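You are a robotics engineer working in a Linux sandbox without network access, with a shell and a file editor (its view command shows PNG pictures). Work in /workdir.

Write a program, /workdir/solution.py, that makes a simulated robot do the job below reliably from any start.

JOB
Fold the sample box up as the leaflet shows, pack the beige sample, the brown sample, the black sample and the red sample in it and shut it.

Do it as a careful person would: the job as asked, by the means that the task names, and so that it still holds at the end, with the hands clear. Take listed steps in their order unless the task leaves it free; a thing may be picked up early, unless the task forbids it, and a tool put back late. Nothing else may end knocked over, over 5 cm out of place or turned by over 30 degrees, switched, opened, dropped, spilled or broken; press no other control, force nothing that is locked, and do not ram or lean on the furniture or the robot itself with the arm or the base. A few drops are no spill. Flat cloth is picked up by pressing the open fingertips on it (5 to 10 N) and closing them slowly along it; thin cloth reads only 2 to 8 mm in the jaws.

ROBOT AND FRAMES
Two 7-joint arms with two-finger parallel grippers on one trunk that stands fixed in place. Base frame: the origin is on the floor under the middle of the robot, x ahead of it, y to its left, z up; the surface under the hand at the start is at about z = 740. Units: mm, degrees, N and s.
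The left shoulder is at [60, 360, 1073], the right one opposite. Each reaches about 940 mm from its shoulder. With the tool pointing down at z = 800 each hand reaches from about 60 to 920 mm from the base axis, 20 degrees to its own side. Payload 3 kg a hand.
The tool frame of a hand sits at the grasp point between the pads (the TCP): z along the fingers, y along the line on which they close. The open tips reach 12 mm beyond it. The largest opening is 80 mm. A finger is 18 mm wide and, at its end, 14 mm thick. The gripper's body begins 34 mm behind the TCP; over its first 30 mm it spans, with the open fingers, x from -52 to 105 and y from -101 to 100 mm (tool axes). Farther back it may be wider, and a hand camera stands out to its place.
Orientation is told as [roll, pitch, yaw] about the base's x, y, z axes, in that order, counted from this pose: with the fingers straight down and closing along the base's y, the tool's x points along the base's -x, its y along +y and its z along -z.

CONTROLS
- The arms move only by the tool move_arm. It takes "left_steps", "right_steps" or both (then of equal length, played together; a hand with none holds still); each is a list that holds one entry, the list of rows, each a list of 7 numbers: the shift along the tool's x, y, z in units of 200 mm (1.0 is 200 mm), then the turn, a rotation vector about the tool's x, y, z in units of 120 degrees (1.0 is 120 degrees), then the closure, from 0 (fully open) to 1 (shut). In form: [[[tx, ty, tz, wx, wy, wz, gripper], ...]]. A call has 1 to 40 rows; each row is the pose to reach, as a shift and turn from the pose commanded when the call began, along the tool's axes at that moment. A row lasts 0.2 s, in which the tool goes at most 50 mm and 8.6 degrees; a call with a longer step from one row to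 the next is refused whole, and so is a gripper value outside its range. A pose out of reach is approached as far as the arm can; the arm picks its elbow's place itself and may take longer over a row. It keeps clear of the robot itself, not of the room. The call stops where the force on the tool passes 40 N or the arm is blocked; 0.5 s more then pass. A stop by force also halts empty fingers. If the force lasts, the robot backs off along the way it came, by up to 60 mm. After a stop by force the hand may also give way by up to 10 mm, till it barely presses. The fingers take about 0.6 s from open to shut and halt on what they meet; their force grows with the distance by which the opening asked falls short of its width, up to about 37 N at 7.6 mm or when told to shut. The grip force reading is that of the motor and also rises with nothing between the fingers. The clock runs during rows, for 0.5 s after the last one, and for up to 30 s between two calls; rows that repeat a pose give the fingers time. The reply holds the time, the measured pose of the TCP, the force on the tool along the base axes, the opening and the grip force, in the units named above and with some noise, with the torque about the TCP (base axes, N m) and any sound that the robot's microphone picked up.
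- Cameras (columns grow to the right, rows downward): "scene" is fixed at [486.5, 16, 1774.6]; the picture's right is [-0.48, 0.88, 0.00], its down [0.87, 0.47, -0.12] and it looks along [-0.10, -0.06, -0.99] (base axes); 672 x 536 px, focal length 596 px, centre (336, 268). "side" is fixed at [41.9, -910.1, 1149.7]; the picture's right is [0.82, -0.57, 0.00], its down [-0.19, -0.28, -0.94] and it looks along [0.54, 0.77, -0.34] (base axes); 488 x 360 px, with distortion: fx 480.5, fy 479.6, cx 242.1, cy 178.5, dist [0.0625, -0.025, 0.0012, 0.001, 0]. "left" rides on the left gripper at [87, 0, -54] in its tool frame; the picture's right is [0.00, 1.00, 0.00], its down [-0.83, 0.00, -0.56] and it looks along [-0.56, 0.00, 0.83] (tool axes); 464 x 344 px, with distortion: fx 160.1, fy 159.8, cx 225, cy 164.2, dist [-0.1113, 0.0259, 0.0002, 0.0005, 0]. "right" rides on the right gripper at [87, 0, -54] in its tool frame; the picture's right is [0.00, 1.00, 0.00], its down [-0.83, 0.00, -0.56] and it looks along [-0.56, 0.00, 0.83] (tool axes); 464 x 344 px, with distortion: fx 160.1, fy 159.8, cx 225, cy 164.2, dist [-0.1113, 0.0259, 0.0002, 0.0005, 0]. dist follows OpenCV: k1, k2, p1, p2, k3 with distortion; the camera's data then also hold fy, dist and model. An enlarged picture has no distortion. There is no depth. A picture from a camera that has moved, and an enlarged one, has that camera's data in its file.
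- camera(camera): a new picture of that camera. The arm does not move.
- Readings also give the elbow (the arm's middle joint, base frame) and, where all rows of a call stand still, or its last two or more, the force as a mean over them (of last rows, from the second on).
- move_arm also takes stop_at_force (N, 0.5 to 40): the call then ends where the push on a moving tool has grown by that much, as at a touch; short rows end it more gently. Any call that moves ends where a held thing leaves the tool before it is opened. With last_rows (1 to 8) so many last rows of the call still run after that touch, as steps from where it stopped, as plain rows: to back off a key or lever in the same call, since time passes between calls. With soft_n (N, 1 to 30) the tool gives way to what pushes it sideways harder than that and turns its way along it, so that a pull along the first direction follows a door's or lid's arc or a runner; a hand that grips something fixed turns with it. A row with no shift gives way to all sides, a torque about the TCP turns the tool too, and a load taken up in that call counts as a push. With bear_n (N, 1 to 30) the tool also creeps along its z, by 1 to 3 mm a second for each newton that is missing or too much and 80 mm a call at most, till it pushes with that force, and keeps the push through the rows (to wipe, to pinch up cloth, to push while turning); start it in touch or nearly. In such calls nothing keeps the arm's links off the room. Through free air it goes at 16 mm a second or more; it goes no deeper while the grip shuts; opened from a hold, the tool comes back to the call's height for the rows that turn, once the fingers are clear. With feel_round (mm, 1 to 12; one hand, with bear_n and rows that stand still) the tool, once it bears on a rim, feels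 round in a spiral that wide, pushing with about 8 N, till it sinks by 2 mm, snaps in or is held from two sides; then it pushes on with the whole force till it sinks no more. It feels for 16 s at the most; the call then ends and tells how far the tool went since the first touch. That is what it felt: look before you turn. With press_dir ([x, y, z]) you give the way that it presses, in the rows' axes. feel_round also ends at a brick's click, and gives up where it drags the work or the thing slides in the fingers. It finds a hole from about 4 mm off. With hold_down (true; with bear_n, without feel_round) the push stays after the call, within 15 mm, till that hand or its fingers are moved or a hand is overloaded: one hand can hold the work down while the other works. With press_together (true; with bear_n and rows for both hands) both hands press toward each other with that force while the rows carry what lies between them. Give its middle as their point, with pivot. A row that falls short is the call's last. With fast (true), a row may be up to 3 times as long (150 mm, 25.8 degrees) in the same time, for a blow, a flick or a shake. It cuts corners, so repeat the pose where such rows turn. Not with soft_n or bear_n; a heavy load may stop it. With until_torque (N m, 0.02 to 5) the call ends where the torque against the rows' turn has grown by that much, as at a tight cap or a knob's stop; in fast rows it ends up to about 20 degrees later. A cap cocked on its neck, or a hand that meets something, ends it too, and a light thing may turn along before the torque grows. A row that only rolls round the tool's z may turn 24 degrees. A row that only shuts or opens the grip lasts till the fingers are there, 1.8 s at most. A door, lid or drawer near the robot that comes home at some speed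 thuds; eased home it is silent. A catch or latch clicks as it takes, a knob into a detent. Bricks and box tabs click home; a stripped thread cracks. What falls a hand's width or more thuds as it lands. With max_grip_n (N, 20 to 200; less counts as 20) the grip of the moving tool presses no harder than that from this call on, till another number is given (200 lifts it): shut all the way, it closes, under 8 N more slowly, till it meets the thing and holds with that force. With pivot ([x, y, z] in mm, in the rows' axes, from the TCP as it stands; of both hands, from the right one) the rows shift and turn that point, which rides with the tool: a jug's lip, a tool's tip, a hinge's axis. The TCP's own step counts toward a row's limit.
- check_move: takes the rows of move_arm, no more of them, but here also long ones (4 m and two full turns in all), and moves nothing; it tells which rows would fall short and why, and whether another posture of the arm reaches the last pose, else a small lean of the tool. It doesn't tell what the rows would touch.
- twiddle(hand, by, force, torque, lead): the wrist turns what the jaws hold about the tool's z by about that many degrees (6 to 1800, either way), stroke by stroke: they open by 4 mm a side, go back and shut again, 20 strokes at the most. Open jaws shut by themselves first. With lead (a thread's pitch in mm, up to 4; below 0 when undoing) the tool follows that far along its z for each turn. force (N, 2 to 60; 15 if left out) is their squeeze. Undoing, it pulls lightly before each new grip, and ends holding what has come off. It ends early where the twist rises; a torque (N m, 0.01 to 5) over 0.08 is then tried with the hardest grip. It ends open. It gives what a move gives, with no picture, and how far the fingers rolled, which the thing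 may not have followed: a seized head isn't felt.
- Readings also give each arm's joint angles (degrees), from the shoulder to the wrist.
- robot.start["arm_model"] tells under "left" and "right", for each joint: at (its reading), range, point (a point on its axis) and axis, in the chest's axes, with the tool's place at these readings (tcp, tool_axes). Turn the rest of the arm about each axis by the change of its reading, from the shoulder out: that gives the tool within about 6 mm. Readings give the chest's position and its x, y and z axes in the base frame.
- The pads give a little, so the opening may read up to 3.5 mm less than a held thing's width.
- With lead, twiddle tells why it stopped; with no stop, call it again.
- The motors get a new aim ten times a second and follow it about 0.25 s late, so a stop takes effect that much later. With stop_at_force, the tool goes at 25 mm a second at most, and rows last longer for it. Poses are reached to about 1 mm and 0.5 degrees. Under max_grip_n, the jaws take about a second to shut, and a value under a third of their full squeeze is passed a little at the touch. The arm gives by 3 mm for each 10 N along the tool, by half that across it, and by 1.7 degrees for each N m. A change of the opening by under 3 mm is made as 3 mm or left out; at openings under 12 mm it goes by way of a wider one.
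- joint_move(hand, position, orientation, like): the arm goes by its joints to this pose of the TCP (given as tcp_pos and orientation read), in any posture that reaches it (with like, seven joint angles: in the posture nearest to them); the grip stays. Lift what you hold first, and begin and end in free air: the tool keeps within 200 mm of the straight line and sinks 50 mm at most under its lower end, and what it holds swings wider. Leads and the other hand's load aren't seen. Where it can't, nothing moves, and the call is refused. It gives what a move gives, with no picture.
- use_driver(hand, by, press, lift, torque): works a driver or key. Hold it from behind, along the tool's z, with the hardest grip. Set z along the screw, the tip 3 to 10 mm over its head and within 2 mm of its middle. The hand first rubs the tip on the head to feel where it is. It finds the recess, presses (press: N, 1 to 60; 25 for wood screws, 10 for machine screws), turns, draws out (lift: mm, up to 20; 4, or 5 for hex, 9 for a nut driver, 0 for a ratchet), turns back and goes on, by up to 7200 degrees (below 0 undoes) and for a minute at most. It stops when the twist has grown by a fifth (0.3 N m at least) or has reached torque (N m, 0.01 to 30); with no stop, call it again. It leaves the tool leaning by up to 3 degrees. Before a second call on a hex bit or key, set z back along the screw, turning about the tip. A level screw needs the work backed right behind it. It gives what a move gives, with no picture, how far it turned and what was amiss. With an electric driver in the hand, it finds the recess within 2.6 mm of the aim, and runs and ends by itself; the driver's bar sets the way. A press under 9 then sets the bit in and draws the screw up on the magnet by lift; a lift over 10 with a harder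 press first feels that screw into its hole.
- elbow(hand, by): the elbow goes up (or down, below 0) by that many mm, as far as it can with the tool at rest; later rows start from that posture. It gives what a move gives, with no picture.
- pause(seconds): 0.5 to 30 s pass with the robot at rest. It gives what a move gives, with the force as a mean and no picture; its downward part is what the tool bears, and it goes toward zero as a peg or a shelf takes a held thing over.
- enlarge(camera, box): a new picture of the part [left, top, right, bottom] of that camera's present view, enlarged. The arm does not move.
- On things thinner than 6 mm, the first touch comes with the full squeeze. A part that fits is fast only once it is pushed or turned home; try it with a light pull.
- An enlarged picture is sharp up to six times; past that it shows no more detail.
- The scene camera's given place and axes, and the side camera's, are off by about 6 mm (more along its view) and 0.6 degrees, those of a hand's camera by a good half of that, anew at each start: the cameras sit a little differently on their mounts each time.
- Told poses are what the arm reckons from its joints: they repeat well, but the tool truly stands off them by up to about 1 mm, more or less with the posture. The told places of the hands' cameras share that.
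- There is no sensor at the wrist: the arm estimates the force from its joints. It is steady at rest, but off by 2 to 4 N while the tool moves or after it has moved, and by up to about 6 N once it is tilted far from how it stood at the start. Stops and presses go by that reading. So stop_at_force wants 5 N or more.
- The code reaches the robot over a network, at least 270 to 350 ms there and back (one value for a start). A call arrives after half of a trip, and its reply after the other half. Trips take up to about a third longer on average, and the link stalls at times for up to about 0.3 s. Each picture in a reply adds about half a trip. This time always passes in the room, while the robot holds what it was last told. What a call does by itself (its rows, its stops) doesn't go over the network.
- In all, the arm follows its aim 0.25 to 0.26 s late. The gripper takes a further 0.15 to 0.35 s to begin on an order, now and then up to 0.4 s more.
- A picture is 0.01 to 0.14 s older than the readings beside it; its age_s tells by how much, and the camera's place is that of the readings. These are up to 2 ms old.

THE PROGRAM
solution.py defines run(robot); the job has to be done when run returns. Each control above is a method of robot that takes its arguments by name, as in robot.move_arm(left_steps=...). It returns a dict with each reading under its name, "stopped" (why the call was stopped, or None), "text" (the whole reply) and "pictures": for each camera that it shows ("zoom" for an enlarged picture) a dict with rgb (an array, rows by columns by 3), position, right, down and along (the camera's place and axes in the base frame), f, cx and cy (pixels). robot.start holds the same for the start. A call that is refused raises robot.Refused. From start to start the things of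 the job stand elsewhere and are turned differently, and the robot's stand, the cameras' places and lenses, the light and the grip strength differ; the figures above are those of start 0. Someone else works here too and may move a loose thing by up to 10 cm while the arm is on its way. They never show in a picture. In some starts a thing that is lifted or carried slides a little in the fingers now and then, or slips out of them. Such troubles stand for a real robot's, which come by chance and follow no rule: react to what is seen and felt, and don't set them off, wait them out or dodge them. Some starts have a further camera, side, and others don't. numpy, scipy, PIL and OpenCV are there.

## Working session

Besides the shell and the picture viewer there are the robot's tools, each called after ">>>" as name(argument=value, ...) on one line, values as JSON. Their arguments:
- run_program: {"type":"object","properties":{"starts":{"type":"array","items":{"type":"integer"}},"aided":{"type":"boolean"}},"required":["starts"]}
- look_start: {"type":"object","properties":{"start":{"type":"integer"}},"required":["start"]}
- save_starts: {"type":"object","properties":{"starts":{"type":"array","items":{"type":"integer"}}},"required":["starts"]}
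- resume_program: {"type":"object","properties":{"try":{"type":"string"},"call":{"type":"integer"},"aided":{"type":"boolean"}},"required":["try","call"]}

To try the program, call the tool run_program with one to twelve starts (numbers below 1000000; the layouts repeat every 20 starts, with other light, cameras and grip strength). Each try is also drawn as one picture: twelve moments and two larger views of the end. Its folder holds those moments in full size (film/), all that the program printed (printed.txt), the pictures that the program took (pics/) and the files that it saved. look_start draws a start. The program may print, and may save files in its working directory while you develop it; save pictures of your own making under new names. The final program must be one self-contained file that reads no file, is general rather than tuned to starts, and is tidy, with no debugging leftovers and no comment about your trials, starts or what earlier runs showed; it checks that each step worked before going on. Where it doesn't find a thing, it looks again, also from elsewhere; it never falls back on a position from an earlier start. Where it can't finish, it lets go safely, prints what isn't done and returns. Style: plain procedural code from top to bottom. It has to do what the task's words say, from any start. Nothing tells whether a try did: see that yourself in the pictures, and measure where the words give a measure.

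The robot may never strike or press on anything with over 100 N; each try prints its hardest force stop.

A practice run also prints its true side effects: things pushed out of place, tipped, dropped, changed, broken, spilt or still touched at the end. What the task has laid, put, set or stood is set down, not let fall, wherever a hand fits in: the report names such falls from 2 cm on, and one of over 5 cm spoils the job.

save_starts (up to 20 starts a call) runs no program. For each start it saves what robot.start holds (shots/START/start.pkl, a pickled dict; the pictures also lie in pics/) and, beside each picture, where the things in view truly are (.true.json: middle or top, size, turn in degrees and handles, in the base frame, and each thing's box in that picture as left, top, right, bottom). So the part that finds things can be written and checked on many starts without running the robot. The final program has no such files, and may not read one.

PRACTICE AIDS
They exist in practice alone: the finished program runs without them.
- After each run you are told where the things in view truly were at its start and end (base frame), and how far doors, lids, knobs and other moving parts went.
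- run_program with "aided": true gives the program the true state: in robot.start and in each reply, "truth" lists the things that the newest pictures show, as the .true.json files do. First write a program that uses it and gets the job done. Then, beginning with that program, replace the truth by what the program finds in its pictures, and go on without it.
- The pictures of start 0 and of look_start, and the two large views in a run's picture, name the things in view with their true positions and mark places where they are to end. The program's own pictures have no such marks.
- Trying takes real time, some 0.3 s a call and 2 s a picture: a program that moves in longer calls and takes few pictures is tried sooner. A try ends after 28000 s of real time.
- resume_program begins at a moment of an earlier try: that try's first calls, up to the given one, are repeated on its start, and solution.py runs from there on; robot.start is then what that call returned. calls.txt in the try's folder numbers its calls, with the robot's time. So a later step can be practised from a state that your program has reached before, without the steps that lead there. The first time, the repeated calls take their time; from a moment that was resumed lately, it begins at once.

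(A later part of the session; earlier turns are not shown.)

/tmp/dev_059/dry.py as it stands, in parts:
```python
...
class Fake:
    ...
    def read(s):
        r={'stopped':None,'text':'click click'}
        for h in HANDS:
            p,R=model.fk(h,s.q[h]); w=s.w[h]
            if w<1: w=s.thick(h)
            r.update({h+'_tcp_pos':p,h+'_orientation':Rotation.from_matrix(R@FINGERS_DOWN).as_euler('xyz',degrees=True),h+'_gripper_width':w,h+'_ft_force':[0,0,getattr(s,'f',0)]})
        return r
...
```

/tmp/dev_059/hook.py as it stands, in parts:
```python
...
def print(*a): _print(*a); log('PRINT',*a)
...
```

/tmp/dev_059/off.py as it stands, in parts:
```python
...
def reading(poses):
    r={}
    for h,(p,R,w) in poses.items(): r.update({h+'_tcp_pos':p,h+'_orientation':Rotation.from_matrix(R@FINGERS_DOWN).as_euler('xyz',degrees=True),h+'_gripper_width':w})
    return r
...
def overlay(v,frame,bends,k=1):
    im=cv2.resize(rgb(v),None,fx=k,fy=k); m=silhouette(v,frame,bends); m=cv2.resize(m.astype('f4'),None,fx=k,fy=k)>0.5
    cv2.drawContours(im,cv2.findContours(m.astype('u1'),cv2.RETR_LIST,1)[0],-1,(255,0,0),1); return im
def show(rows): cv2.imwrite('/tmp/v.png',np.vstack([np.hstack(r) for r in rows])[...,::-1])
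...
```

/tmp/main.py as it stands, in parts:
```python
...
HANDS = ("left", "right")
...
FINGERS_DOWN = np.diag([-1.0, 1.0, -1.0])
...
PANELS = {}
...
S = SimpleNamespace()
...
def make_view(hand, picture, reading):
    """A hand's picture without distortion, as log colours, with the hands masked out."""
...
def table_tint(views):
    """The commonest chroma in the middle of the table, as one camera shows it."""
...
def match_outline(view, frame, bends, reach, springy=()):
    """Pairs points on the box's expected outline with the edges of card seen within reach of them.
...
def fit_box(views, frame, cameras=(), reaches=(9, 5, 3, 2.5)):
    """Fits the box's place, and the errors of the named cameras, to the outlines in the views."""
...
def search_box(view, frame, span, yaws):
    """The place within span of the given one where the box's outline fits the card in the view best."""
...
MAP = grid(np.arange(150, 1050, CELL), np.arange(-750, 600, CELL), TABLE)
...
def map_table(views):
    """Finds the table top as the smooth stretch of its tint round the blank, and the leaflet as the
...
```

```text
truly, at the end (base frame, mm): sample box middle [460.0, -10.0, 741.0], turned -180.0 degrees; sample middle [405.0, -1.0, 752.0], turned -89.0 degrees; sample box inside top [460.0, -11.0, 743.0], turned -180.0 degrees; sample middle [461.0, -1.0, 752.0], turned 89.0 degrees; sample middle [511.0, -2.0, 752.0], turned -90.0 degrees; sample middle [459.0, -62.0, 752.0], turned 179.0 degrees; sample box wall top middle [460.0, 69.0, 789.0], turned to 81.1 degrees (shut 90.0, open 0.0); sample box front wall middle [460.0, 72.0, 765.0], turned to 89.5 degrees (shut 90.0, open 0.0); sample box inner wall middle [460.0, 65.0, 766.0], turned to 97.9 degrees (shut 90.0, open 0.0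); sample box left front ear middle [517.0, 69.0, 765.0], turned to 89.6 degrees (shut 90.0, open 0.0); sample box lid flap middle [460.0, 60.0, 767.0], turned to 86.3 degrees (shut 90.0, open 0.0); sample box right front ear middle [402.0, 68.0, 765.0], turned to 89.6 degrees (shut 90.0, open 0.0); sample box lid middle [460.0, -17.0, 787.0], turned to 93.4 degrees (shut 90.0, open 0.0); sample box left lid wing middle [542.0, -14.0, 769.0], turned to 90.4 degrees (shut 90.0, open 0.0); sample box left side middle [547.0, -10.0, 765.0], turned to 89.7 degrees (shut 90.0, open 0.0); sample box right lid wing middle [379.0, -14.0, 769.0], turned to 91.9 degrees (shut 90.0, open 0.0)
truly, parts that move: sample box left side turns from 90 (shut) to 0 (open) degrees: 0 at the start, 0 to 151.9 on the way, 89.7 at the end; sample box left back ear turns from 90 (shut) to 0 (open) degrees: 0 at the start, -48.9 to 156.3 on the way, 89.4 at the end; sample box left front ear turns from 90 (shut) to 0 (open) degrees: -0 at the start, -48.9 to 157.6 on the way, 89.6 at the end; sample box back wall turns from 90 (shut) to 0 (open) degrees: -0 at the start, -0.2 to 90.6 on the way, 87.4 at the end; sample box front wall turns from 90 (shut) to 0 (open) degrees: -0 at the start, -0 to 91.3 on the way, 89.5 at the end; sample box wall top turns from 90 (shut) to 0 (open) degrees: -0 at the start, -0.5 to 97.8 on the way, 81.1 at the end; sample box left lid wing turns from 90 (shut) to 0 (open) degrees: 0 at the start, 0 to 153.6 on the way, 90.4 at the end; sample box inner wall turns from 90 (shut) to 0 (open) degrees: 0 at the start, 0 to 110.1 on the way, 97.9 at the end
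The box is folded, packed and shut.

start 115: the program ran to its end; ended at 924 s after 445 calls; force stops 7, the hardest at 49 N; side effects: none; picture: runs/060_start115/film.png
truly, at the start (base frame, mm): sample box middle [568.0, -189.0, 741.0], turned 154.0 degrees; sample middle [656.0, 60.0, 749.0], turned 128.0 degrees; sample box inside top [567.0, -190.0, 743.0], turned 154.0 degrees; sample middle [576.0, 125.0, 749.0], turned 91.0 degrees; sample middle [699.0, 188.0, 749.0], turned -36.0 degrees; sample middle [754.0, 88.0, 749.0], turned -10.0 degrees; sample box back wall middle [522.0, -284.0, 741.0], turned to -0.0 degrees (shut 90.0, open 0.0); sample box right back ear middle [423.0, -235.0, 741.0], turned to 0.0 degrees (shut 90.0, open 0.0); sample box lid middle [479.0, -374.0, 741.0], turned to -0.0 degrees (shut 90.0, open 0.0); sample box left back ear middle [621.0, -331.0, 741.0], turned to 0.0 degrees (shut 90.0, open 0.0); sample box right side middle [468.0, -141.0, 741.0], turned to 0.0 degrees (shut 90.0, open 0.0); sample box left side middle [667.0, -237.0, 741.0], turned to 0.0 degrees (shut 90.0, open 0.0); sample box right lid wing middle [387.0, -333.0, 741.0], turned to 0.0 degrees (shut 90.0, open 0.0); sample box left lid wing middle [567.0, -420.0, 741.0], turned to 0.0 degrees (shut 90.0, open 0.0); sample box front wall middle [613.0, -94.0, 741.0], turned to -0.0 degrees (shut 90.0, open 0.0); sample box right front ear middle [515.0, -44.0, 741.0], turned to -0.0 degrees (shut 90.0, open 0.0)
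truly, at the end (base frame, mm): sample box middle [607.0, -11.0, 741.0], turned 176.0 degrees; sample middle [556.0, 2.0, 752.0], turned 86.0 degrees; sample box inside top [607.0, -13.0, 743.0], turned 176.0 degrees; sample middle [608.0, -2.0, 752.0], turned 85.0 degrees; sample middle [660.0, -6.0, 752.0], turned 84.0 degrees; sample middle [602.0, -63.0, 752.0], turned -6.0 degrees; sample box wall top middle [613.0, 67.0, 788.0], turned to 94.5 degrees (shut 90.0, open 0.0); sample box right front ear middle [555.0, 71.0, 765.0], turned to 89.6 degrees (shut 90.0, open 0.0); sample box front wall middle [613.0, 71.0, 765.0], turned to 89.4 degrees (shut 90.0, open 0.0); sample box inner wall middle [612.0, 63.0, 765.0], turned to 84.6 degrees (shut 90.0, open 0.0); sample box lid flap middle [612.0, 59.0, 764.0], turned to 85.1 degrees (shut 90.0, open 0.0); sample box left front ear middle [670.0, 63.0, 765.0], turned to 89.6 degrees (shut 90.0, open 0.0); sample box lid middle [606.0, -18.0, 786.0], turned to 94.5 degrees (shut 90.0, open 0.0); sample box right side middle [521.0, -5.0, 765.0], turned to 89.8 degrees (shut 90.0, open 0.0); sample box right lid wing middle [524.0, -10.0, 768.0], turned to 89.1 degrees (shut 90.0, open 0.0); sample box left side middle [693.0, -17.0, 765.0], turned to 89.8 degrees (shut 90.0, open 0.0)
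truly, parts that move: sample box back wall turns from 90 (shut) to 0 (open) degrees: -0 at the start, -0.2 to 90.6 on the way, 87.4 at the end; sample box right back ear turns from 90 (shut) to 0 (open) degrees: 0 at the start, -47.5 to 155.4 on the way, 89.4 at the end; sample box lid turns from 90 (shut) to 0 (open) degrees: -0 at the start, -0.6 to 94.5 on the way, 94.5 at the end; sample box left back ear turns from 90 (shut) to 0 (open) degrees: 0 at the start, -27.9 to 157.4 on the way, 89.4 at the end; sample box right side turns from 90 (shut) to 0 (open) degrees: 0 at the start, 0 to 151.5 on the way, 89.8 at the end; sample box left side turns from 90 (shut) to 0 (open) degrees: 0 at the start, 0 to 146.7 on the way, 89.8 at the end; sample box right lid wing turns from 90 (shut) to 0 (open) degrees: 0 at the start, 0 to 151.6 on the way, 89.1 at the end; sample box left lid wing turns from 90 (shut) to 0 (open) degrees: 0 at the start, 0 to 152 on the way, 89.4 at the end
lock the front wall: the front wall is 20 mm thick between the fingers
lock the front wall: the hand is blocked
The box is folded, packed and shut.

start 118: the program ran to its end; ended at 806 s after 389 calls; force stops 0; side effects: none; picture: runs/060_start118/film.png
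truly, at the start (base frame, mm): sample box middle [500.0, -123.0, 741.0], turned 166.0 degrees; sample middle [681.0, 218.0, 749.0], turned 77.0 degrees; sample box inside top [500.0, -125.0, 743.0], turned 166.0 degrees; sample middle [537.0, 168.0, 749.0], turned 127.0 degrees; sample middle [688.0, 109.0, 749.0], turned -169.0 degrees; sample middle [444.0, 159.0, 749.0], turned -108.0 degrees; sample box left side middle [607.0, -149.0, 741.0], turned to 0.0 degrees (shut 90.0, open 0.0); sample box left front ear middle [632.0, -45.0, 741.0], turned to -0.0 degrees (shut 90.0, open 0.0); sample box front wall middle [525.0, -21.0, 741.0], turned to -0.0 degrees (shut 90.0, open 0.0); sample box wall top middle [531.0, 5.0, 741.0], turned to -0.0 degrees (shut 90.0, open 0.0); sample box left back ear middle [583.0, -251.0, 741.0], turned to 0.0 degrees (shut 90.0, open 0.0); sample box inner wall middle [537.0, 31.0, 741.0], turned to 0.0 degrees (shut 90.0, open 0.0); sample box back wall middle [476.0, -226.0, 741.0], turned to -0.0 degrees (shut 90.0, open 0.0); sample box right side middle [393.0, -98.0, 741.0], turned to -0.0 degrees (shut 90.0, open 0.0); leaflet middle [892.0, -83.0, 873.0], turned -80.0 degrees; sample box right front ear middle [419.0, 7.0, 741.0], turned to -0.0 degrees (shut 90.0, open 0.0)
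truly, at the end (base frame, mm): sample box middle [542.0, -11.0, 741.0], turned 176.0 degrees; sample middle [490.0, 1.0, 752.0], turned 85.0 degrees; sample box inside top [542.0, -12.0, 743.0], turned 176.0 degrees; sample middle [545.0, -4.0, 752.0], turned 85.0 degrees; sample middle [596.0, -7.0, 752.0], turned -94.0 degrees; sample middle [539.0, -63.0, 752.0], turned 176.0 degrees; sample box wall top middle [548.0, 68.0, 789.0], turned to 84.6 degrees (shut 90.0, open 0.0); sample box front wall middle [548.0, 71.0, 765.0], turned to 89.4 degrees (shut 90.0, open 0.0); sample box right front ear middle [490.0, 72.0, 765.0], turned to 89.6 degrees (shut 90.0, open 0.0); sample box inner wall middle [547.0, 64.0, 766.0], turned to 94.4 degrees (shut 90.0, open 0.0); sample box lid flap middle [547.0, 59.0, 768.0], turned to 86.4 degrees (shut 90.0, open 0.0); sample box left front ear middle [605.0, 64.0, 765.0], turned to 89.6 degrees (shut 90.0, open 0.0); sample box lid middle [542.0, -18.0, 788.0], turned to 93.3 degrees (shut 90.0, open 0.0); sample box right lid wing middle [460.0, -9.0, 770.0], turned to 90.4 degrees (shut 90.0, open 0.0); sample box right side middle [456.0, -5.0, 765.0], turned to 89.6 degrees (shut 90.0, open 0.0); sample box left lid wing middle [624.0, -21.0, 770.0], turned to 89.0 degrees (shut 90.0, open 0.0)
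truly, parts that move: sample box left side turns from 90 (shut) to 0 (open) degrees: 0 at the start, 0 to 147 on the way, 89.5 at the end; sample box left front ear turns from 90 (shut) to 0 (open) degrees: -0 at the start, -29.2 to 156.9 on the way, 89.6 at the end; sample box front wall turns from 90 (shut) to 0 (open) degrees: -0 at the start, -0 to 90.6 on the way, 89.4 at the end; sample box wall top turns from 90 (shut) to 0 (open) degrees: -0 at the start, -0.4 to 97.9 on the way, 84.6 at the end; sample box left back ear turns from 90 (shut) to 0 (open) degrees: 0 at the start, -29.1 to 155.2 on the way, 89.4 at the end; sample box inner wall turns from 90 (shut) to 0 (open) degrees: 0 at the start, 0 to 107.7 on the way, 94.4 at the end; sample box back wall turns from 90 (shut) to 0 (open) degrees: -0 at the start, -0.2 to 90.6 on the way, 87.3 at the end; sample box right side turns from 90 (shut) to 0 (open) degrees: -0 at the start, -0 to 152 on the way, 89.6 at the end
The box is folded, packed and shut.

start 119: the program ran to its end; ended at 829 s after 388 calls; force stops 0; side effects: none; picture: runs/060_start119/film.png
truly, at the start (base frame, mm): sample box middle [660.0, -255.0, 741.0], turned 173.0 degrees; sample middle [799.0, 26.0, 749.0], turned 10.0 degrees; sample box inside top [660.0, -256.0, 743.0], turned 173.0 degrees; sample middle [615.0, 87.0, 749.0], turned -107.0 degrees; sample middle [643.0, 247.0, 749.0], turned -47.0 degrees; sample middle [765.0, 253.0, 749.0], turned -84.0 degrees; sample box right side middle [551.0, -242.0, 741.0], turned to 0.0 degrees (shut 90.0, open 0.0); sample box right back ear middle [539.0, -346.0, 741.0], turned to 0.0 degrees (shut 90.0, open 0.0); sample box right front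 ear middle [563.0, -135.0, 741.0], turned to -0.0 degrees (shut 90.0, open 0.0); sample box back wall middle [648.0, -359.0, 741.0], turned to -0.0 degrees (shut 90.0, open 0.0); sample box inner wall middle [678.0, -97.0, 741.0], turned to 0.0 degrees (shut 90.0, open 0.0); sample box right lid wing middle [537.0, -450.0, 741.0], turned to 0.0 degrees (shut 90.0, open 0.0); sample box front wall middle [672.0, -150.0, 741.0], turned to -0.0 degrees (shut 90.0, open 0.0); sample box wall top middle [675.0, -123.0, 741.0], turned to -0.0 degrees (shut 90.0, open 0.0); sample box lid middle [636.0, -459.0, 741.0], turned to 0.0 degrees (shut 90.0, open 0.0); sample box left side middle [770.0, -267.0, 741.0], turned to 0.0 degrees (shut 90.0, open 0.0)
truly, at the end (base frame, mm): sample box middle [651.0, -15.0, 741.0], turned 178.0 degrees; sample middle [597.0, -6.0, 752.0], turned 88.0 degrees; sample box inside top [651.0, -17.0, 743.0], turned 178.0 degrees; sample middle [651.0, -6.0, 752.0], turned -91.0 degrees; sample middle [706.0, -8.0, 752.0], turned -92.0 degrees; sample middle [649.0, -68.0, 752.0], turned 176.0 degrees; sample box wall top middle [654.0, 63.0, 789.0], turned to 86.6 degrees (shut 90.0, open 0.0); sample box right front ear middle [596.0, 65.0, 765.0], turned to 89.6 degrees (shut 90.0, open 0.0); sample box front wall middle [654.0, 67.0, 765.0], turned to 89.4 degrees (shut 90.0, open 0.0); sample box lid flap middle [653.0, 55.0, 773.0], turned to 87.9 degrees (shut 90.0, open 0.0); sample box inner wall middle [654.0, 60.0, 766.0], turned to 92.6 degrees (shut 90.0, open 0.0); sample box left front ear middle [711.0, 61.0, 765.0], turned to 89.6 degrees (shut 90.0, open 0.0); sample box right lid wing middle [569.0, -16.0, 772.0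], turned to 90.7 degrees (shut 90.0, open 0.0); sample box right side middle [564.0, -12.0, 765.0], turned to 89.4 degrees (shut 90.0, open 0.0); sample box lid middle [651.0, -22.0, 790.0], turned to 91.4 degrees (shut 90.0, open 0.0); sample box left lid wing middle [733.0, -22.0, 772.0], turned to 88.3 degrees (shut 90.0, open 0.0)
truly, parts that move: sample box right side turns from 90 (shut) to 0 (open) degrees: 0 at the start, 0 to 147.9 on the way, 89.4 at the end; sample box right back ear turns from 90 (shut) to 0 (open) degrees: 0 at the start, -33.2 to 156.3 on the way, 89.4 at the end; sample box right front ear turns from 90 (shut) to 0 (open) degrees: -0 at the start, -33.2 to 158.5 on the way, 89.6 at the end; sample box back wall turns from 90 (shut) to 0 (open) degrees: -0 at the start, -0.2 to 90.6 on the way, 87.2 at the end; sample box inner wall turns from 90 (shut) to 0 (open) degrees: 0 at the start, 0 to 107.1 on the way, 92.6 at the end; sample box right lid wing turns from 90 (shut) to 0 (open) degrees: 0 at the start, 0 to 154 on the way, 90.7 at the end; sample box front wall turns from 90 (shut) to 0 (open) degrees: -0 at the start, -0 to 91.3 on the way, 89.4 at the end; sample box wall top turns from 90 (shut) to 0 (open) degrees: -0 at the start, -0.5 to 98.2 on the way, 86.6 at the end
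The box is folded, packed and shut.
```

```bash
cd /workdir; rm -rf /tmp/dev_060; cp -r dev /tmp/dev_060; cp solution.py /tmp/solution_060.py; mkdir -p backup; cp solution.py backup/solution_060.py
ls runs/060_start111; ls runs/060_start111/pics | tail -30; head -3 runs/060_start111/calls.txt; tail -110 runs/060_start111/calls.txt | cut -c1-150
```

```text
calls.txt
film
film.png
pics
printed.txt
solution.py
373_left.json
373_left.png
375_left.json
375_left.png
380_left.json
380_left.png
391_left.json
391_left.png
396_left.json
396_left.png
398_left.json
398_left.png
403_left.json
403_left.png
430_left.json
430_left.png
433_left.json
433_left.png
438_left.json
438_left.png
465_left.json
465_left.png
467_left.json
467_left.png
472_left.json
472_left.png
500_left.json
500_left.png
503_left.json
503_left.png
1 2.1 s move_arm
2 2.5 s camera
3 3.0 s camera
346 726.8 s camera
347 729.4 s move_arm
348 729.9 s camera
349 732.2 s move_arm
350 734.3 s move_arm
351 736.4 s move_arm
352 741.6 s move_arm
353 742.0 s camera
354 744.0 s move_arm
355 747.0 s move_arm
356 748.4 s move_arm
357 749.8 s move_arm
358 752.8 s move_arm
359 754.1 s move_arm
360 755.6 s move_arm
361 758.6 s move_arm
362 760.0 s move_arm
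363 761.4 s move_arm
364 764.5 s move_arm
365 765.8 s move_arm
366 767.2 s move_arm
367 770.1 s move_arm
368 771.5 s move_arm
369 772.7 s move_arm
370 776.8 s move_arm
371 780.6 s move_arm
372 782.1 s move_arm
373 783.5 s move_arm
374 784.8 s move_arm
375 787.2 s move_arm
376 788.3 s move_arm
377 790.8 s joint_move
378 792.2 s move_arm
379 792.6 s camera
380 795.1 s move_arm
381 795.5 s camera
382 797.8 s move_arm
383 799.9 s move_arm
384 801.7 s move_arm
385 807.0 s move_arm
386 807.4 s camera
387 809.4 s move_arm
388 812.3 s move_arm
389 813.6 s move_arm
390 815.1 s move_arm
391 818.1 s move_arm
392 819.5 s move_arm
393 821.0 s move_arm
394 824.0 s move_arm
395 825.4 s move_arm
396 826.8 s move_arm
397 829.8 s move_arm
398 831.1 s move_arm
399 832.6 s move_arm
400 835.6 s move_arm
401 837.0 s move_arm
402 838.2 s move_arm
403 842.4 s move_arm
404 846.5 s move_arm
405 848.0 s move_arm
406 849.4 s move_arm
407 850.7 s move_arm
408 853.2 s move_arm
409 854.2 s move_arm
410 856.9 s joint_move
411 858.4 s move_arm
412 858.7 s camera
413 861.5 s move_arm
414 861.9 s camera
415 864.5 s move_arm
416 866.6 s move_arm
417 868.5 s move_arm
418 873.8 s move_arm
419 874.2 s camera
420 876.2 s move_arm
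421 879.1 s move_arm
422 880.5 s move_arm
423 882.0 s move_arm
424 885.0 s move_arm
425 886.3 s move_arm
426 887.7 s move_arm
427 890.7 s move_arm
428 892.0 s move_arm
429 893.4 s move_arm
430 896.4 s move_arm
431 897.7 s move_arm
432 899.2 s move_arm
433 902.0 s move_arm
434 903.3 s move_arm
435 904.6 s move_arm
436 908.7 s move_arm
437 912.8 s move_arm
438 913.9 s move_arm
439 915.6 s move_arm
440 916.9 s move_arm
441 918.2 s move_arm
442 920.7 s move_arm
443 921.8 s move_arm
444 924.2 s joint_move
445 925.7 s move_arm
446 926.1 s camera
447 928.9 s move_arm
448 929.3 s camera
449 931.9 s move_arm
450 934.0 s move_arm
451 936.0 s move_arm
452 939.6 s move_arm
453 941.5 s move_arm
454 942.8 s move_arm
455 945.2 s move_arm
```

View /workdir/runs/060_start111/film.png

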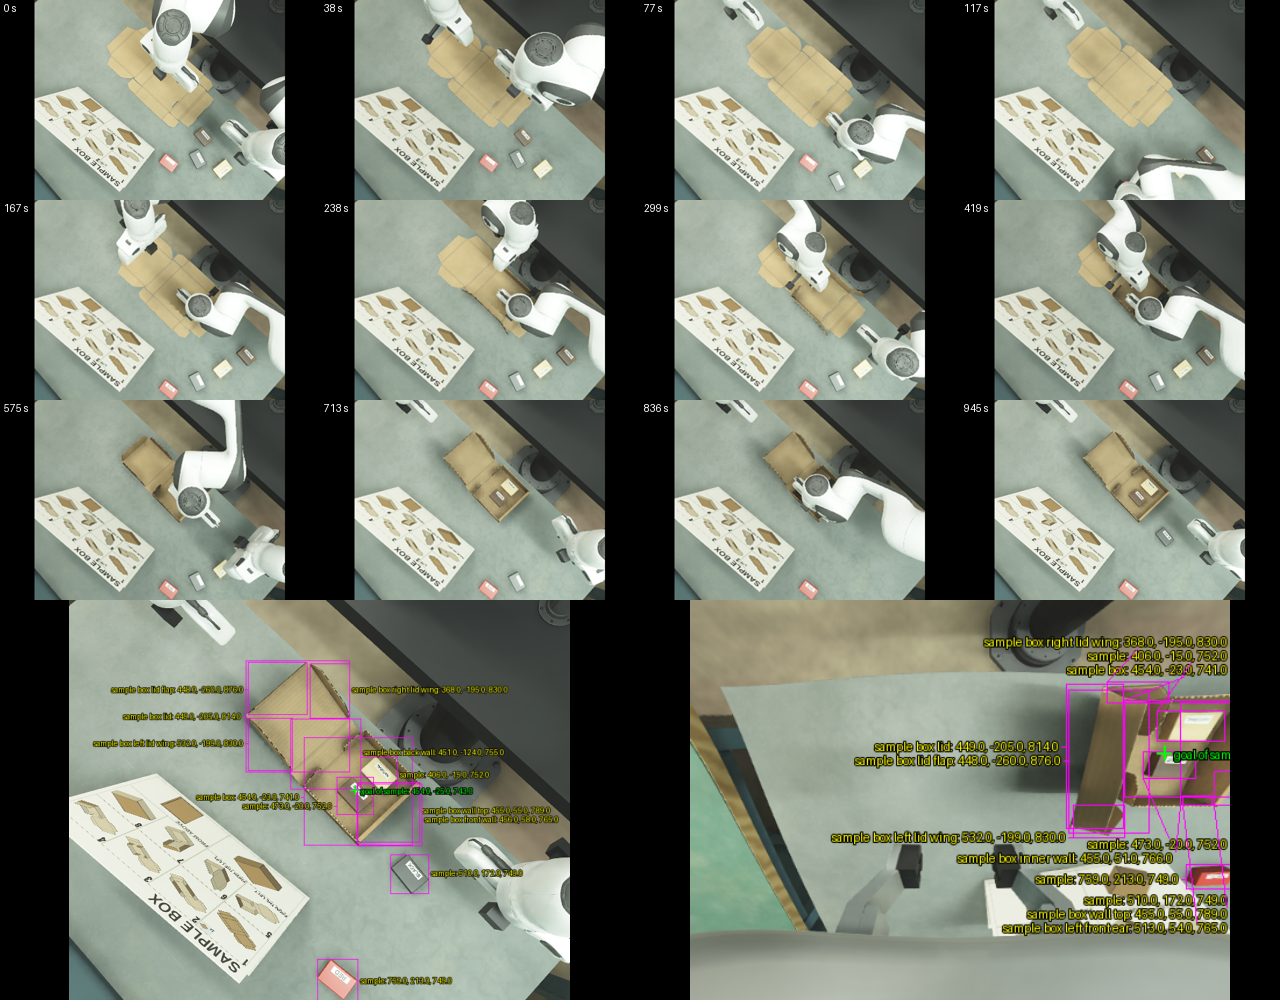

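```bash
cd /workdir; sed -n 300,346p runs/060_start111/calls.txt | tr '\n' ';'; ls runs/060_start111/pics | grep png | tr '\n' ' '; cat dev/off.py; cat runs/060_start111/pics/373_left.json
```

```text
300 635.1 s move_arm;301 638.8 s move_arm;302 640.1 s move_arm;303 642.3 s move_arm;304 643.4 s move_arm;305 646.4 s joint_move;306 647.7 s move_arm;307 649.2 s move_arm;308 649.5 s camera;309 652.1 s move_arm;310 652.5 s camera;311 654.8 s move_arm;312 657.6 s move_arm;313 659.7 s move_arm;314 664.7 s move_arm;315 665.1 s camera;316 666.6 s move_arm;317 670.5 s move_arm;318 671.9 s move_arm;319 673.4 s move_arm;320 675.1 s move_arm;321 677.5 s joint_move;322 679.0 s move_arm;323 681.3 s move_arm;324 681.7 s camera;325 684.3 s move_arm;326 684.7 s camera;327 687.1 s move_arm;328 689.2 s move_arm;329 691.2 s move_arm;330 696.3 s move_arm;331 696.7 s camera;332 698.1 s move_arm;333 702.4 s move_arm;334 706.2 s move_arm;335 707.7 s move_arm;336 709.1 s move_arm;337 710.3 s move_arm;338 712.8 s move_arm;339 714.1 s move_arm;340 716.7 s joint_move;341 717.0 s camera;342 720.4 s move_arm;343 722.2 s move_arm;344 724.8 s joint_move;345 726.4 s move_arm;346 726.8 s camera;000_left.png 000_right.png 000_scene.png 000_side.png 002_left.png 003_right.png 006_left.png 007_right.png 013_left.png 014_right.png 016_left.png 017_right.png 023_left.png 024_right.png 026_left.png 027_right.png 031_left.png 039_left.png 041_left.png 055_left.png 058_left.png 073_left.png 076_left.png 094_right.png 100_right.png 106_right.png 112_left.png 119_right.png 134_right.png 135_right.png 150_right.png 151_right.png 161_right.png 162_right.png 172_right.png 179_right.png 186_left.png 195_left.png 196_left.png 206_left.png 207_left.png 217_left.png 226_left.png 253_right.png 261_left.png 274_left.png 279_left.png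 286_right.png 299_right.png 300_right.png 314_right.png 321_right.png 335_left.png 339_left.png 341_left.png 346_left.png 356_left.png 358_left.png 363_left.png 373_left.png 375_left.png 380_left.png 391_left.png 396_left.png 398_left.png 403_left.png 430_left.png 433_left.png 438_left.png 465_left.png 467_left.png 472_left.png 500_left.png 503_left.png # offline helpers
import pickle,json,glob,time,sys
exec(''.join(open(f'/workdir/dev/{n}.py').read() for n in ('p0_head','p1_motion','p2_vision','p2b_things')))
np.set_printoptions(precision=2,suppress=True,linewidth=200)
def reading(poses):
    r={}
    for h,(p,R,w) in poses.items(): r.update({h+'_tcp_pos':p,h+'_orientation':Rotation.from_matrix(R@FINGERS_DOWN).as_euler('xyz',degrees=True),h+'_gripper_width':w})
    return r
def load45(s):
    D=pickle.load(open(f'/workdir/runs/045_start{s}/data.pkl','rb')); V=[]
    S.camera_error={h:np.zeros(6) for h in HANDS}
    for i,d in enumerate(D):
        P={'right':(np.array([480,-420,1050.]),FINGERS_DOWN,80)}
        if d[0]=='survey': o=D[i^1]; P[o[1]]=o[3]+(o[4],)
        P[d[1]]=d[3]+(d[4],); v=make_view(d[1],d[2],reading(P)); v.tag=d[0]; v.truth=d[5]; v.pose=P[d[1]]; V.append(v)
    S.tint={h:table_tint([v for v in V[:4] if v.hand==h]) for h in HANDS}
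    T=[]
    for d in D:
        for t in d[5]:
            if not any(t['name']==u['name'] and t.get('centre')==u.get('centre') for u in T): T.append(t)
    return V,T
def rgb(v): return (np.clip(np.exp(v.colour)-8,0,255)*(0.5+0.5*v.valid[...,None])).astype('u1')
def overlay(v,frame,bends,k=1):
    im=cv2.resize(rgb(v),None,fx=k,fy=k); m=silhouette(v,frame,bends); m=cv2.resize(m.astype('f4'),None,fx=k,fy=k)>0.5
    cv2.drawContours(im,cv2.findContours(m.astype('u1'),cv2.RETR_LIST,1)[0],-1,(255,0,0),1); return im
def show(rows): cv2.imwrite('/tmp/v.png',np.vstack([np.hstack(r) for r in rows])[...,::-1])
def loadviews(run):
    d=sorted(glob.glob(f'/workdir/runs/{run}*'))[0]; V=[]
    with open(d+'/views.pkl','rb') as f:
        while True:
            try: V.append(SimpleNamespace(**pickle.load(f)))
            except EOFError: break
    for x in V:
        S.camera_error=dict(x.error); x.view=make_view(x.hand,x.picture,x.reading)
    S.tint=V[-1].tint
    return V
def restore(x):
    S.box=x.box.copy(); S.bends=dict(x.bends); S.springy=set(x.springy); S.camera_error=dict(x.error); S.tint=x.tint or S.tint
def calib_true(V,hand):
    """camera error from flat views with the true box place"""
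    X=[x for x in V if x.hand==hand and x.true is not None and all(abs(b or 0)<2 for b in x.true_bends.values())]
    e=np.zeros(6)
    for reach in (12,7,4,2,2):
        S.camera_error[hand]=e; M=[match_outline(x.view,x.true,{},reach)[0] for x in X]
        def miss(e):
            r=[e/np.array([4,4,4,.4,.4,.4])*0.3]
            for x,m in zip(X,M):
                if not m: continue
                fr=panel_frames(x.true,{}); P=np.vstack([p@fr[n][0].T+fr[n][1] for n,p,_,_ in m]); seen,out=(np.vstack([a[k] for a in m]) for k in (2,3))
                r.append(((project(x.view,P,e)-seen)*out).sum(1))
            return np.concatenate(r)
        e=least_squares(miss,e,loss='cauchy',f_scale=reach/4).x
    r=miss(e)[6:]; return e,len(r),np.median(np.abs(r)),np.median(r)
{"position": [572.8, 294.8, 895.8], "right": [0.3023, 0.9532, -0.0025], "down": [0.7882, -0.2486, 0.5629], "along": [0.5359, -0.1721, -0.8266], "f": 160.1, "cx": 225.0, "cy": 164.2, "fy": 159.8, "dist": [-0.1113, 0.0259, 0.0002, 0.0005, 0], "model": "radial", "age_s": 0.035}
```

```bash
cd /workdir; python3 - <<'E'
import cv2,json,numpy as np
ims=[]
for n in (346,356,358,363,373,375,380,391,403):
    p=f'runs/060_start111/pics/{n}_left'; im=cv2.imread(p+'.png'); j=json.load(open(p+'.json')); print(n,j['position'],j['right'])
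    cv2.putText(im,str(n),(5,20),0,0.7,(0,0,255),2); ims.append(im)
cv2.imwrite('/tmp/v.png',np.vstack([np.hstack(ims[i:i+3]) for i in (0,3,6)]))
E
```

```text
346 [365.0, -11.9, 877.2] [0.0343, 0.9994, -0.0071]
356 [356.7, 346.9, 896.8] [0.0871, 0.9962, -0.0019]
358 [362.8, 345.8, 844.8] [0.0874, 0.9962, 0.0041]
363 [374.4, -12.1, 876.4] [0.0336, 0.9995, -0.0033]
373 [572.8, 294.8, 895.8] [0.3023, 0.9532, -0.0025]
375 [575.8, 294.5, 846.8] [0.3022, 0.9532, -0.0027]
380 [388.7, -13.4, 875.0] [0.0322, 0.9995, 0.0012]
391 [475.2, 122.6, 1106.0] [1.0, -0.0035, -0.001]
403 [369.4, -13.9, 877.9] [0.028, 0.9996, -0.0041]
```

View /tmp/v.png

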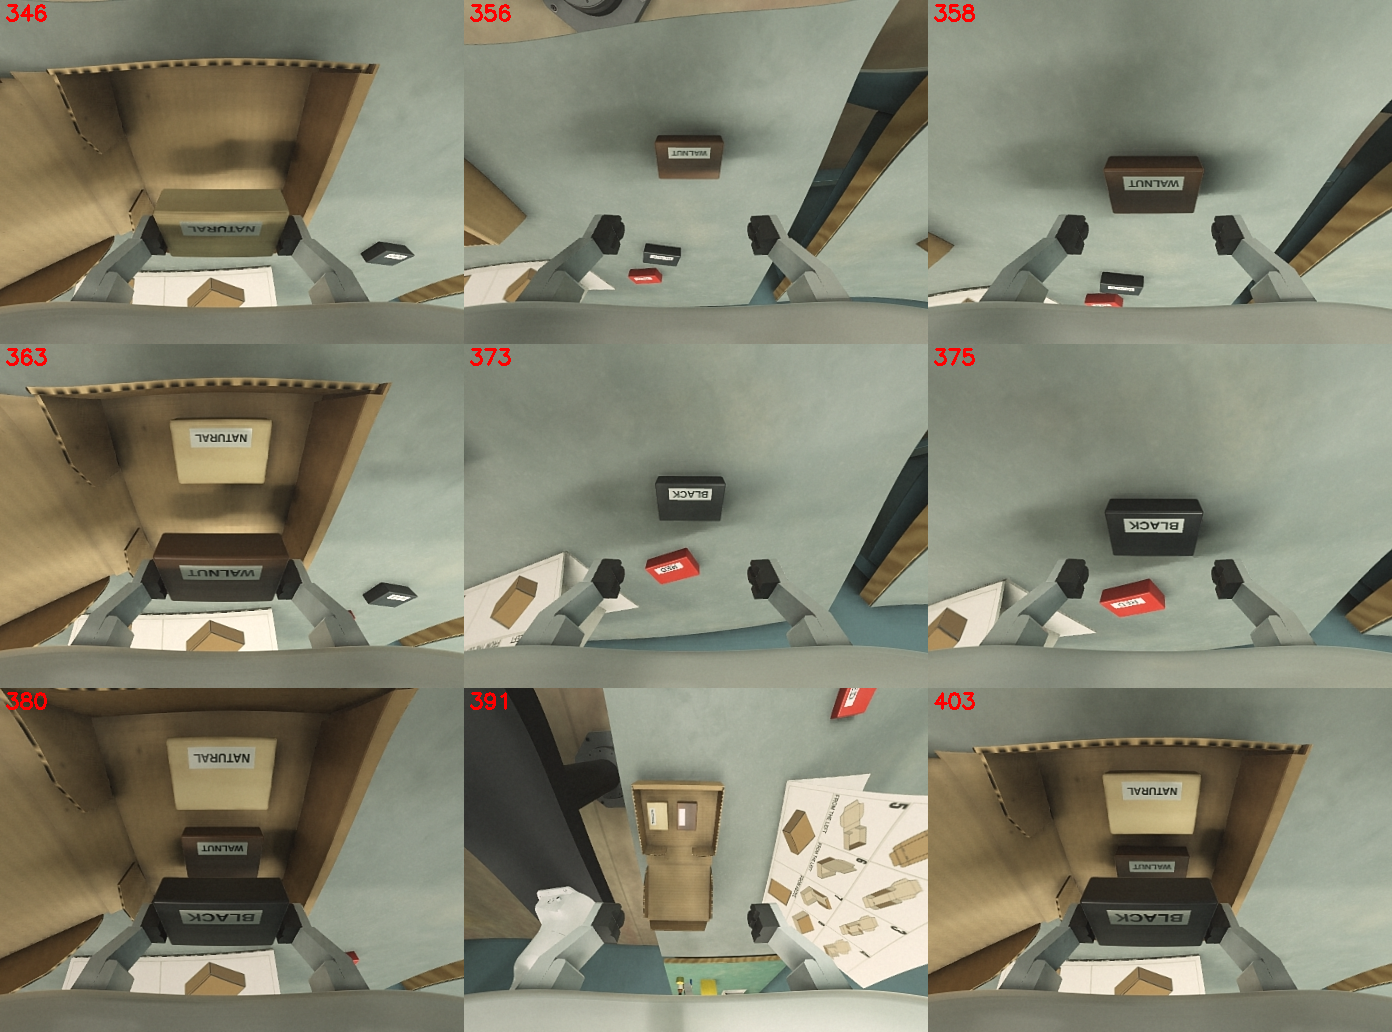

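```bash
cd /workdir; cat >> dev/off.py <<'E'
CAM=np.array([[0,1,0],[-0.83,0,-0.56],[-0.56,0,0.83]]); CAM=np.linalg.svd(CAM)[0]@np.linalg.svd(CAM)[2]
def picview(run,n,hand,w=66,other=None):
    """a view from a picture of a run without the hook"""
    p=f'/workdir/runs/{run}/pics/{n:03d}_{hand}'; j=json.load(open(p+'.json')); j['rgb']=cv2.imread(p+'.png')[...,::-1]
    A=np.array([j[k] for k in ('right','down','along')]); R=A.T@CAM; U,_,Vt=np.linalg.svd(R); R=U@Vt
    P={hand:(np.array(j['position'])-R@[87,0,-54],R,w)}
    P['right' if hand=='left' else 'left']=other or (np.array([480,-520 if hand=='left' else 520,1150.]),FINGERS_DOWN,80)
    return make_view(hand,j,reading(P))
def marks(v,frame,bends,reach,springy,k=2):
    im=overlay(v,frame,bends,k); M,e=match_outline(v,frame,bends,reach,springy)
    for n,p,seen,out in M:
        for q in seen: cv2.circle(im,tuple(int(x) for x in q*k),2,(0,0,255),-1)
    return im
E
cat > /tmp/a.py <<'E'
exec(open('/workdir/dev/off.py').read())
run='060_start111'; S.camera_error={h:np.zeros(6) for h in HANDS}
V=[picview(run,n,h,80) for n,h in ((2,'left'),(3,'right'),(6,'left'),(7,'right'))]
S.tint={h:table_tint([v for v in V if v.hand==h]) for h in HANDS}; S.bends=dict.fromkeys(PANELS,0.0); S.springy=set(); S.box=np.array([454,-85,2.]); S.to_edge=np.ones(MAP.shape[:2]); map_table(V)
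C=[picview(run,n,h,80) for n,h in ((13,'left'),(14,'right'),(16,'left'),(17,'right'),(23,'left'),(24,'right'),(26,'left'),(27,'right'))]
f=fit_box(C,S.box,cameras=HANDS,reaches=(12,7,4,2,2)); print(f,S.camera_error)
S.bends.update({"front wall": 89.5, "wall top": 84.0, "inner wall": 95.0, "side+": 89.5, "side-": 89.5,"front ear+": 90.0, "front ear-": 90.0,'back ear+':84,'back ear-':84,'wing+':90,'wing-':90,'flap':76,'back wall':36})
S.springy={"back ear+", "back ear-","back wall", "lid", "flap", "wing+", "wing-"}
rows=[]
for n,x in ((346,452),(363,461.4),(380,475.7)):
    v=picview(run,n,'left',65); fr=np.array([x,-22,-1.5]); f=fit_box([v],fr); print(n,f)
    g=fit_box([v],search_box(v,fr,130,fr[2]+np.arange(-39,40,3))); print('   search',g)
    rows.append([marks(v,fr,S.bends,9,S.springy,1.5 and 1),marks(v,f.frame,S.bends,2.5,S.springy,1),marks(v,g.frame,S.bends,2.5,S.springy,1)])
show(rows)
E
python3 /tmp/a.py
```

```text
namespace(frame=array([453.94, -86.79,   1.68]), hits=1339, expected=np.int64(1400), share=np.float64(0.9564285714285714)) {'left': array([-2.36,  2.08,  5.61,  0.33,  0.7 ,  0.19]), 'right': array([-2.88,  0.27, -0.03, -0.05,  0.14,  0.03])}
346 namespace(frame=array([461.83, -24.21,  -1.68]), hits=71, expected=np.int64(107), share=np.float64(0.6635514018691588))
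   search namespace(frame=array([455.82, -24.09,  -1.81]), hits=40, expected=np.int64(60), share=np.float64(0.6666666666666666))
363 namespace(frame=array([459.68, -24.1 ,  -1.58]), hits=55, expected=np.int64(88), share=np.float64(0.625))
   search namespace(frame=array([456.19, -23.8 ,  -1.34]), hits=70, expected=np.int64(91), share=np.float64(0.7692307692307693))
380 namespace(frame=array([475.9 , -24.33,  -1.71]), hits=39, expected=np.int64(87), share=np.float64(0.4482758620689655))
   search namespace(frame=array([451.66, -23.63,  -1.78]), hits=45, expected=np.int64(63), share=np.float64(0.7142857142857143))
```

View /tmp/v.png

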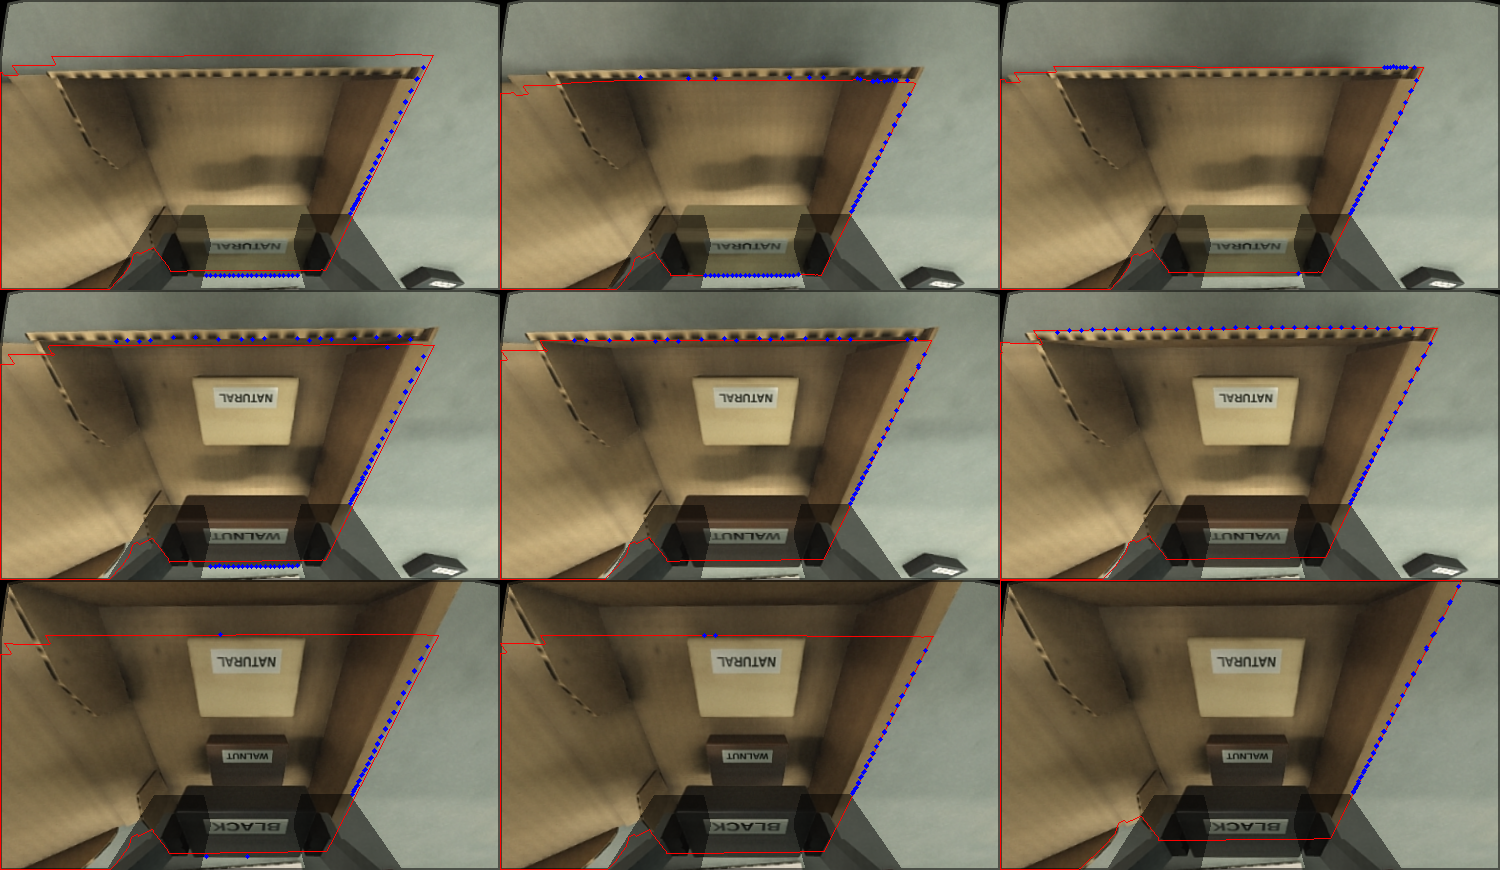

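```bash
cd /workdir; ls runs/060_start105/pics | grep png | tr '\n' ' '; ls runs/060_start105/film; python3 - <<'E'
import json,glob
for p in sorted(glob.glob('/workdir/runs/060_start105/pics/*_*.json')):
    j=json.load(open(p)); n=p.split('/')[-1][:-5]
    if 110<int(n[:3])<300: print(n,j['position'],end=' | ')
E
```

```text
000_left.png 000_right.png 000_scene.png 000_side.png 002_left.png 003_right.png 005_left.png 006_right.png 012_left.png 014_right.png 016_left.png 017_right.png 022_left.png 024_right.png 026_left.png 027_right.png 036_left.png 039_left.png 054_left.png 057_left.png 071_left.png 074_left.png 088_left.png 090_left.png 092_left.png 109_right.png 115_right.png 121_right.png 127_right.png 132_right.png 138_right.png 144_left.png 151_right.png 165_right.png 166_right.png 187_left.png 194_right.png 211_right.png 212_right.png 224_right.png 225_right.png 235_right.png 242_right.png 248_left.png 257_left.png 258_left.png 271_right.png 277_left.png 289_right.png 296_left.png 306_left.png 307_left.png 317_left.png 326_left.png 353_right.png 361_left.png 374_left.png 379_left.png 385_right.png 398_right.png 399_right.png 412_right.png 418_right.png 432_left.png 436_left.png 438_left.png 443_left.png 453_left.png 455_left.png 460_left.png 470_left.png 472_left.png 477_left.png 486_left.png 488_left.png 494_left.png 501_left.png 523_left.png 00_0s.png
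01_39s.png
02_75s.png
03_110s.png
04_162s.png
05_235s.png
06_297s.png
07_422s.png
08_592s.png
09_730s.png
10_856s.png
11_994s.png
115_right [296.9, -368.9, 935.0] | 121_right [297.0, -359.6, 934.6] | 127_right [297.6, -256.5, 936.2] | 132_right [298.1, -241.3, 933.4] | 138_right [298.9, -247.4, 934.7] | 144_left [294.1, 84.9, 950.2] | 151_right [365.9, -296.2, 956.9] | 165_right [365.2, -297.1, 956.2] | 166_right [365.3, -297.1, 956.2] | 187_left [293.4, 84.7, 949.7] | 194_right [380.3, -296.5, 956.7] | 211_right [379.5, -296.8, 956.6] | 212_right [379.5, -296.7, 956.6] | 224_right [380.3, -297.0, 956.3] | 225_right [380.2, -296.9, 956.3] | 235_right [379.9, -297.4, 956.1] | 242_right [449.7, -109.7, 950.2] | 248_left [370.3, 191.4, 935.9] | 257_left [371.0, 191.1, 936.2] | 258_left [371.0, 191.0, 936.2] | 271_right [450.0, -107.5, 950.6] | 277_left [369.0, 191.6, 936.1] | 289_right [451.1, -107.6, 950.9] | 296_left [369.0, 191.1, 936.1] | 
```

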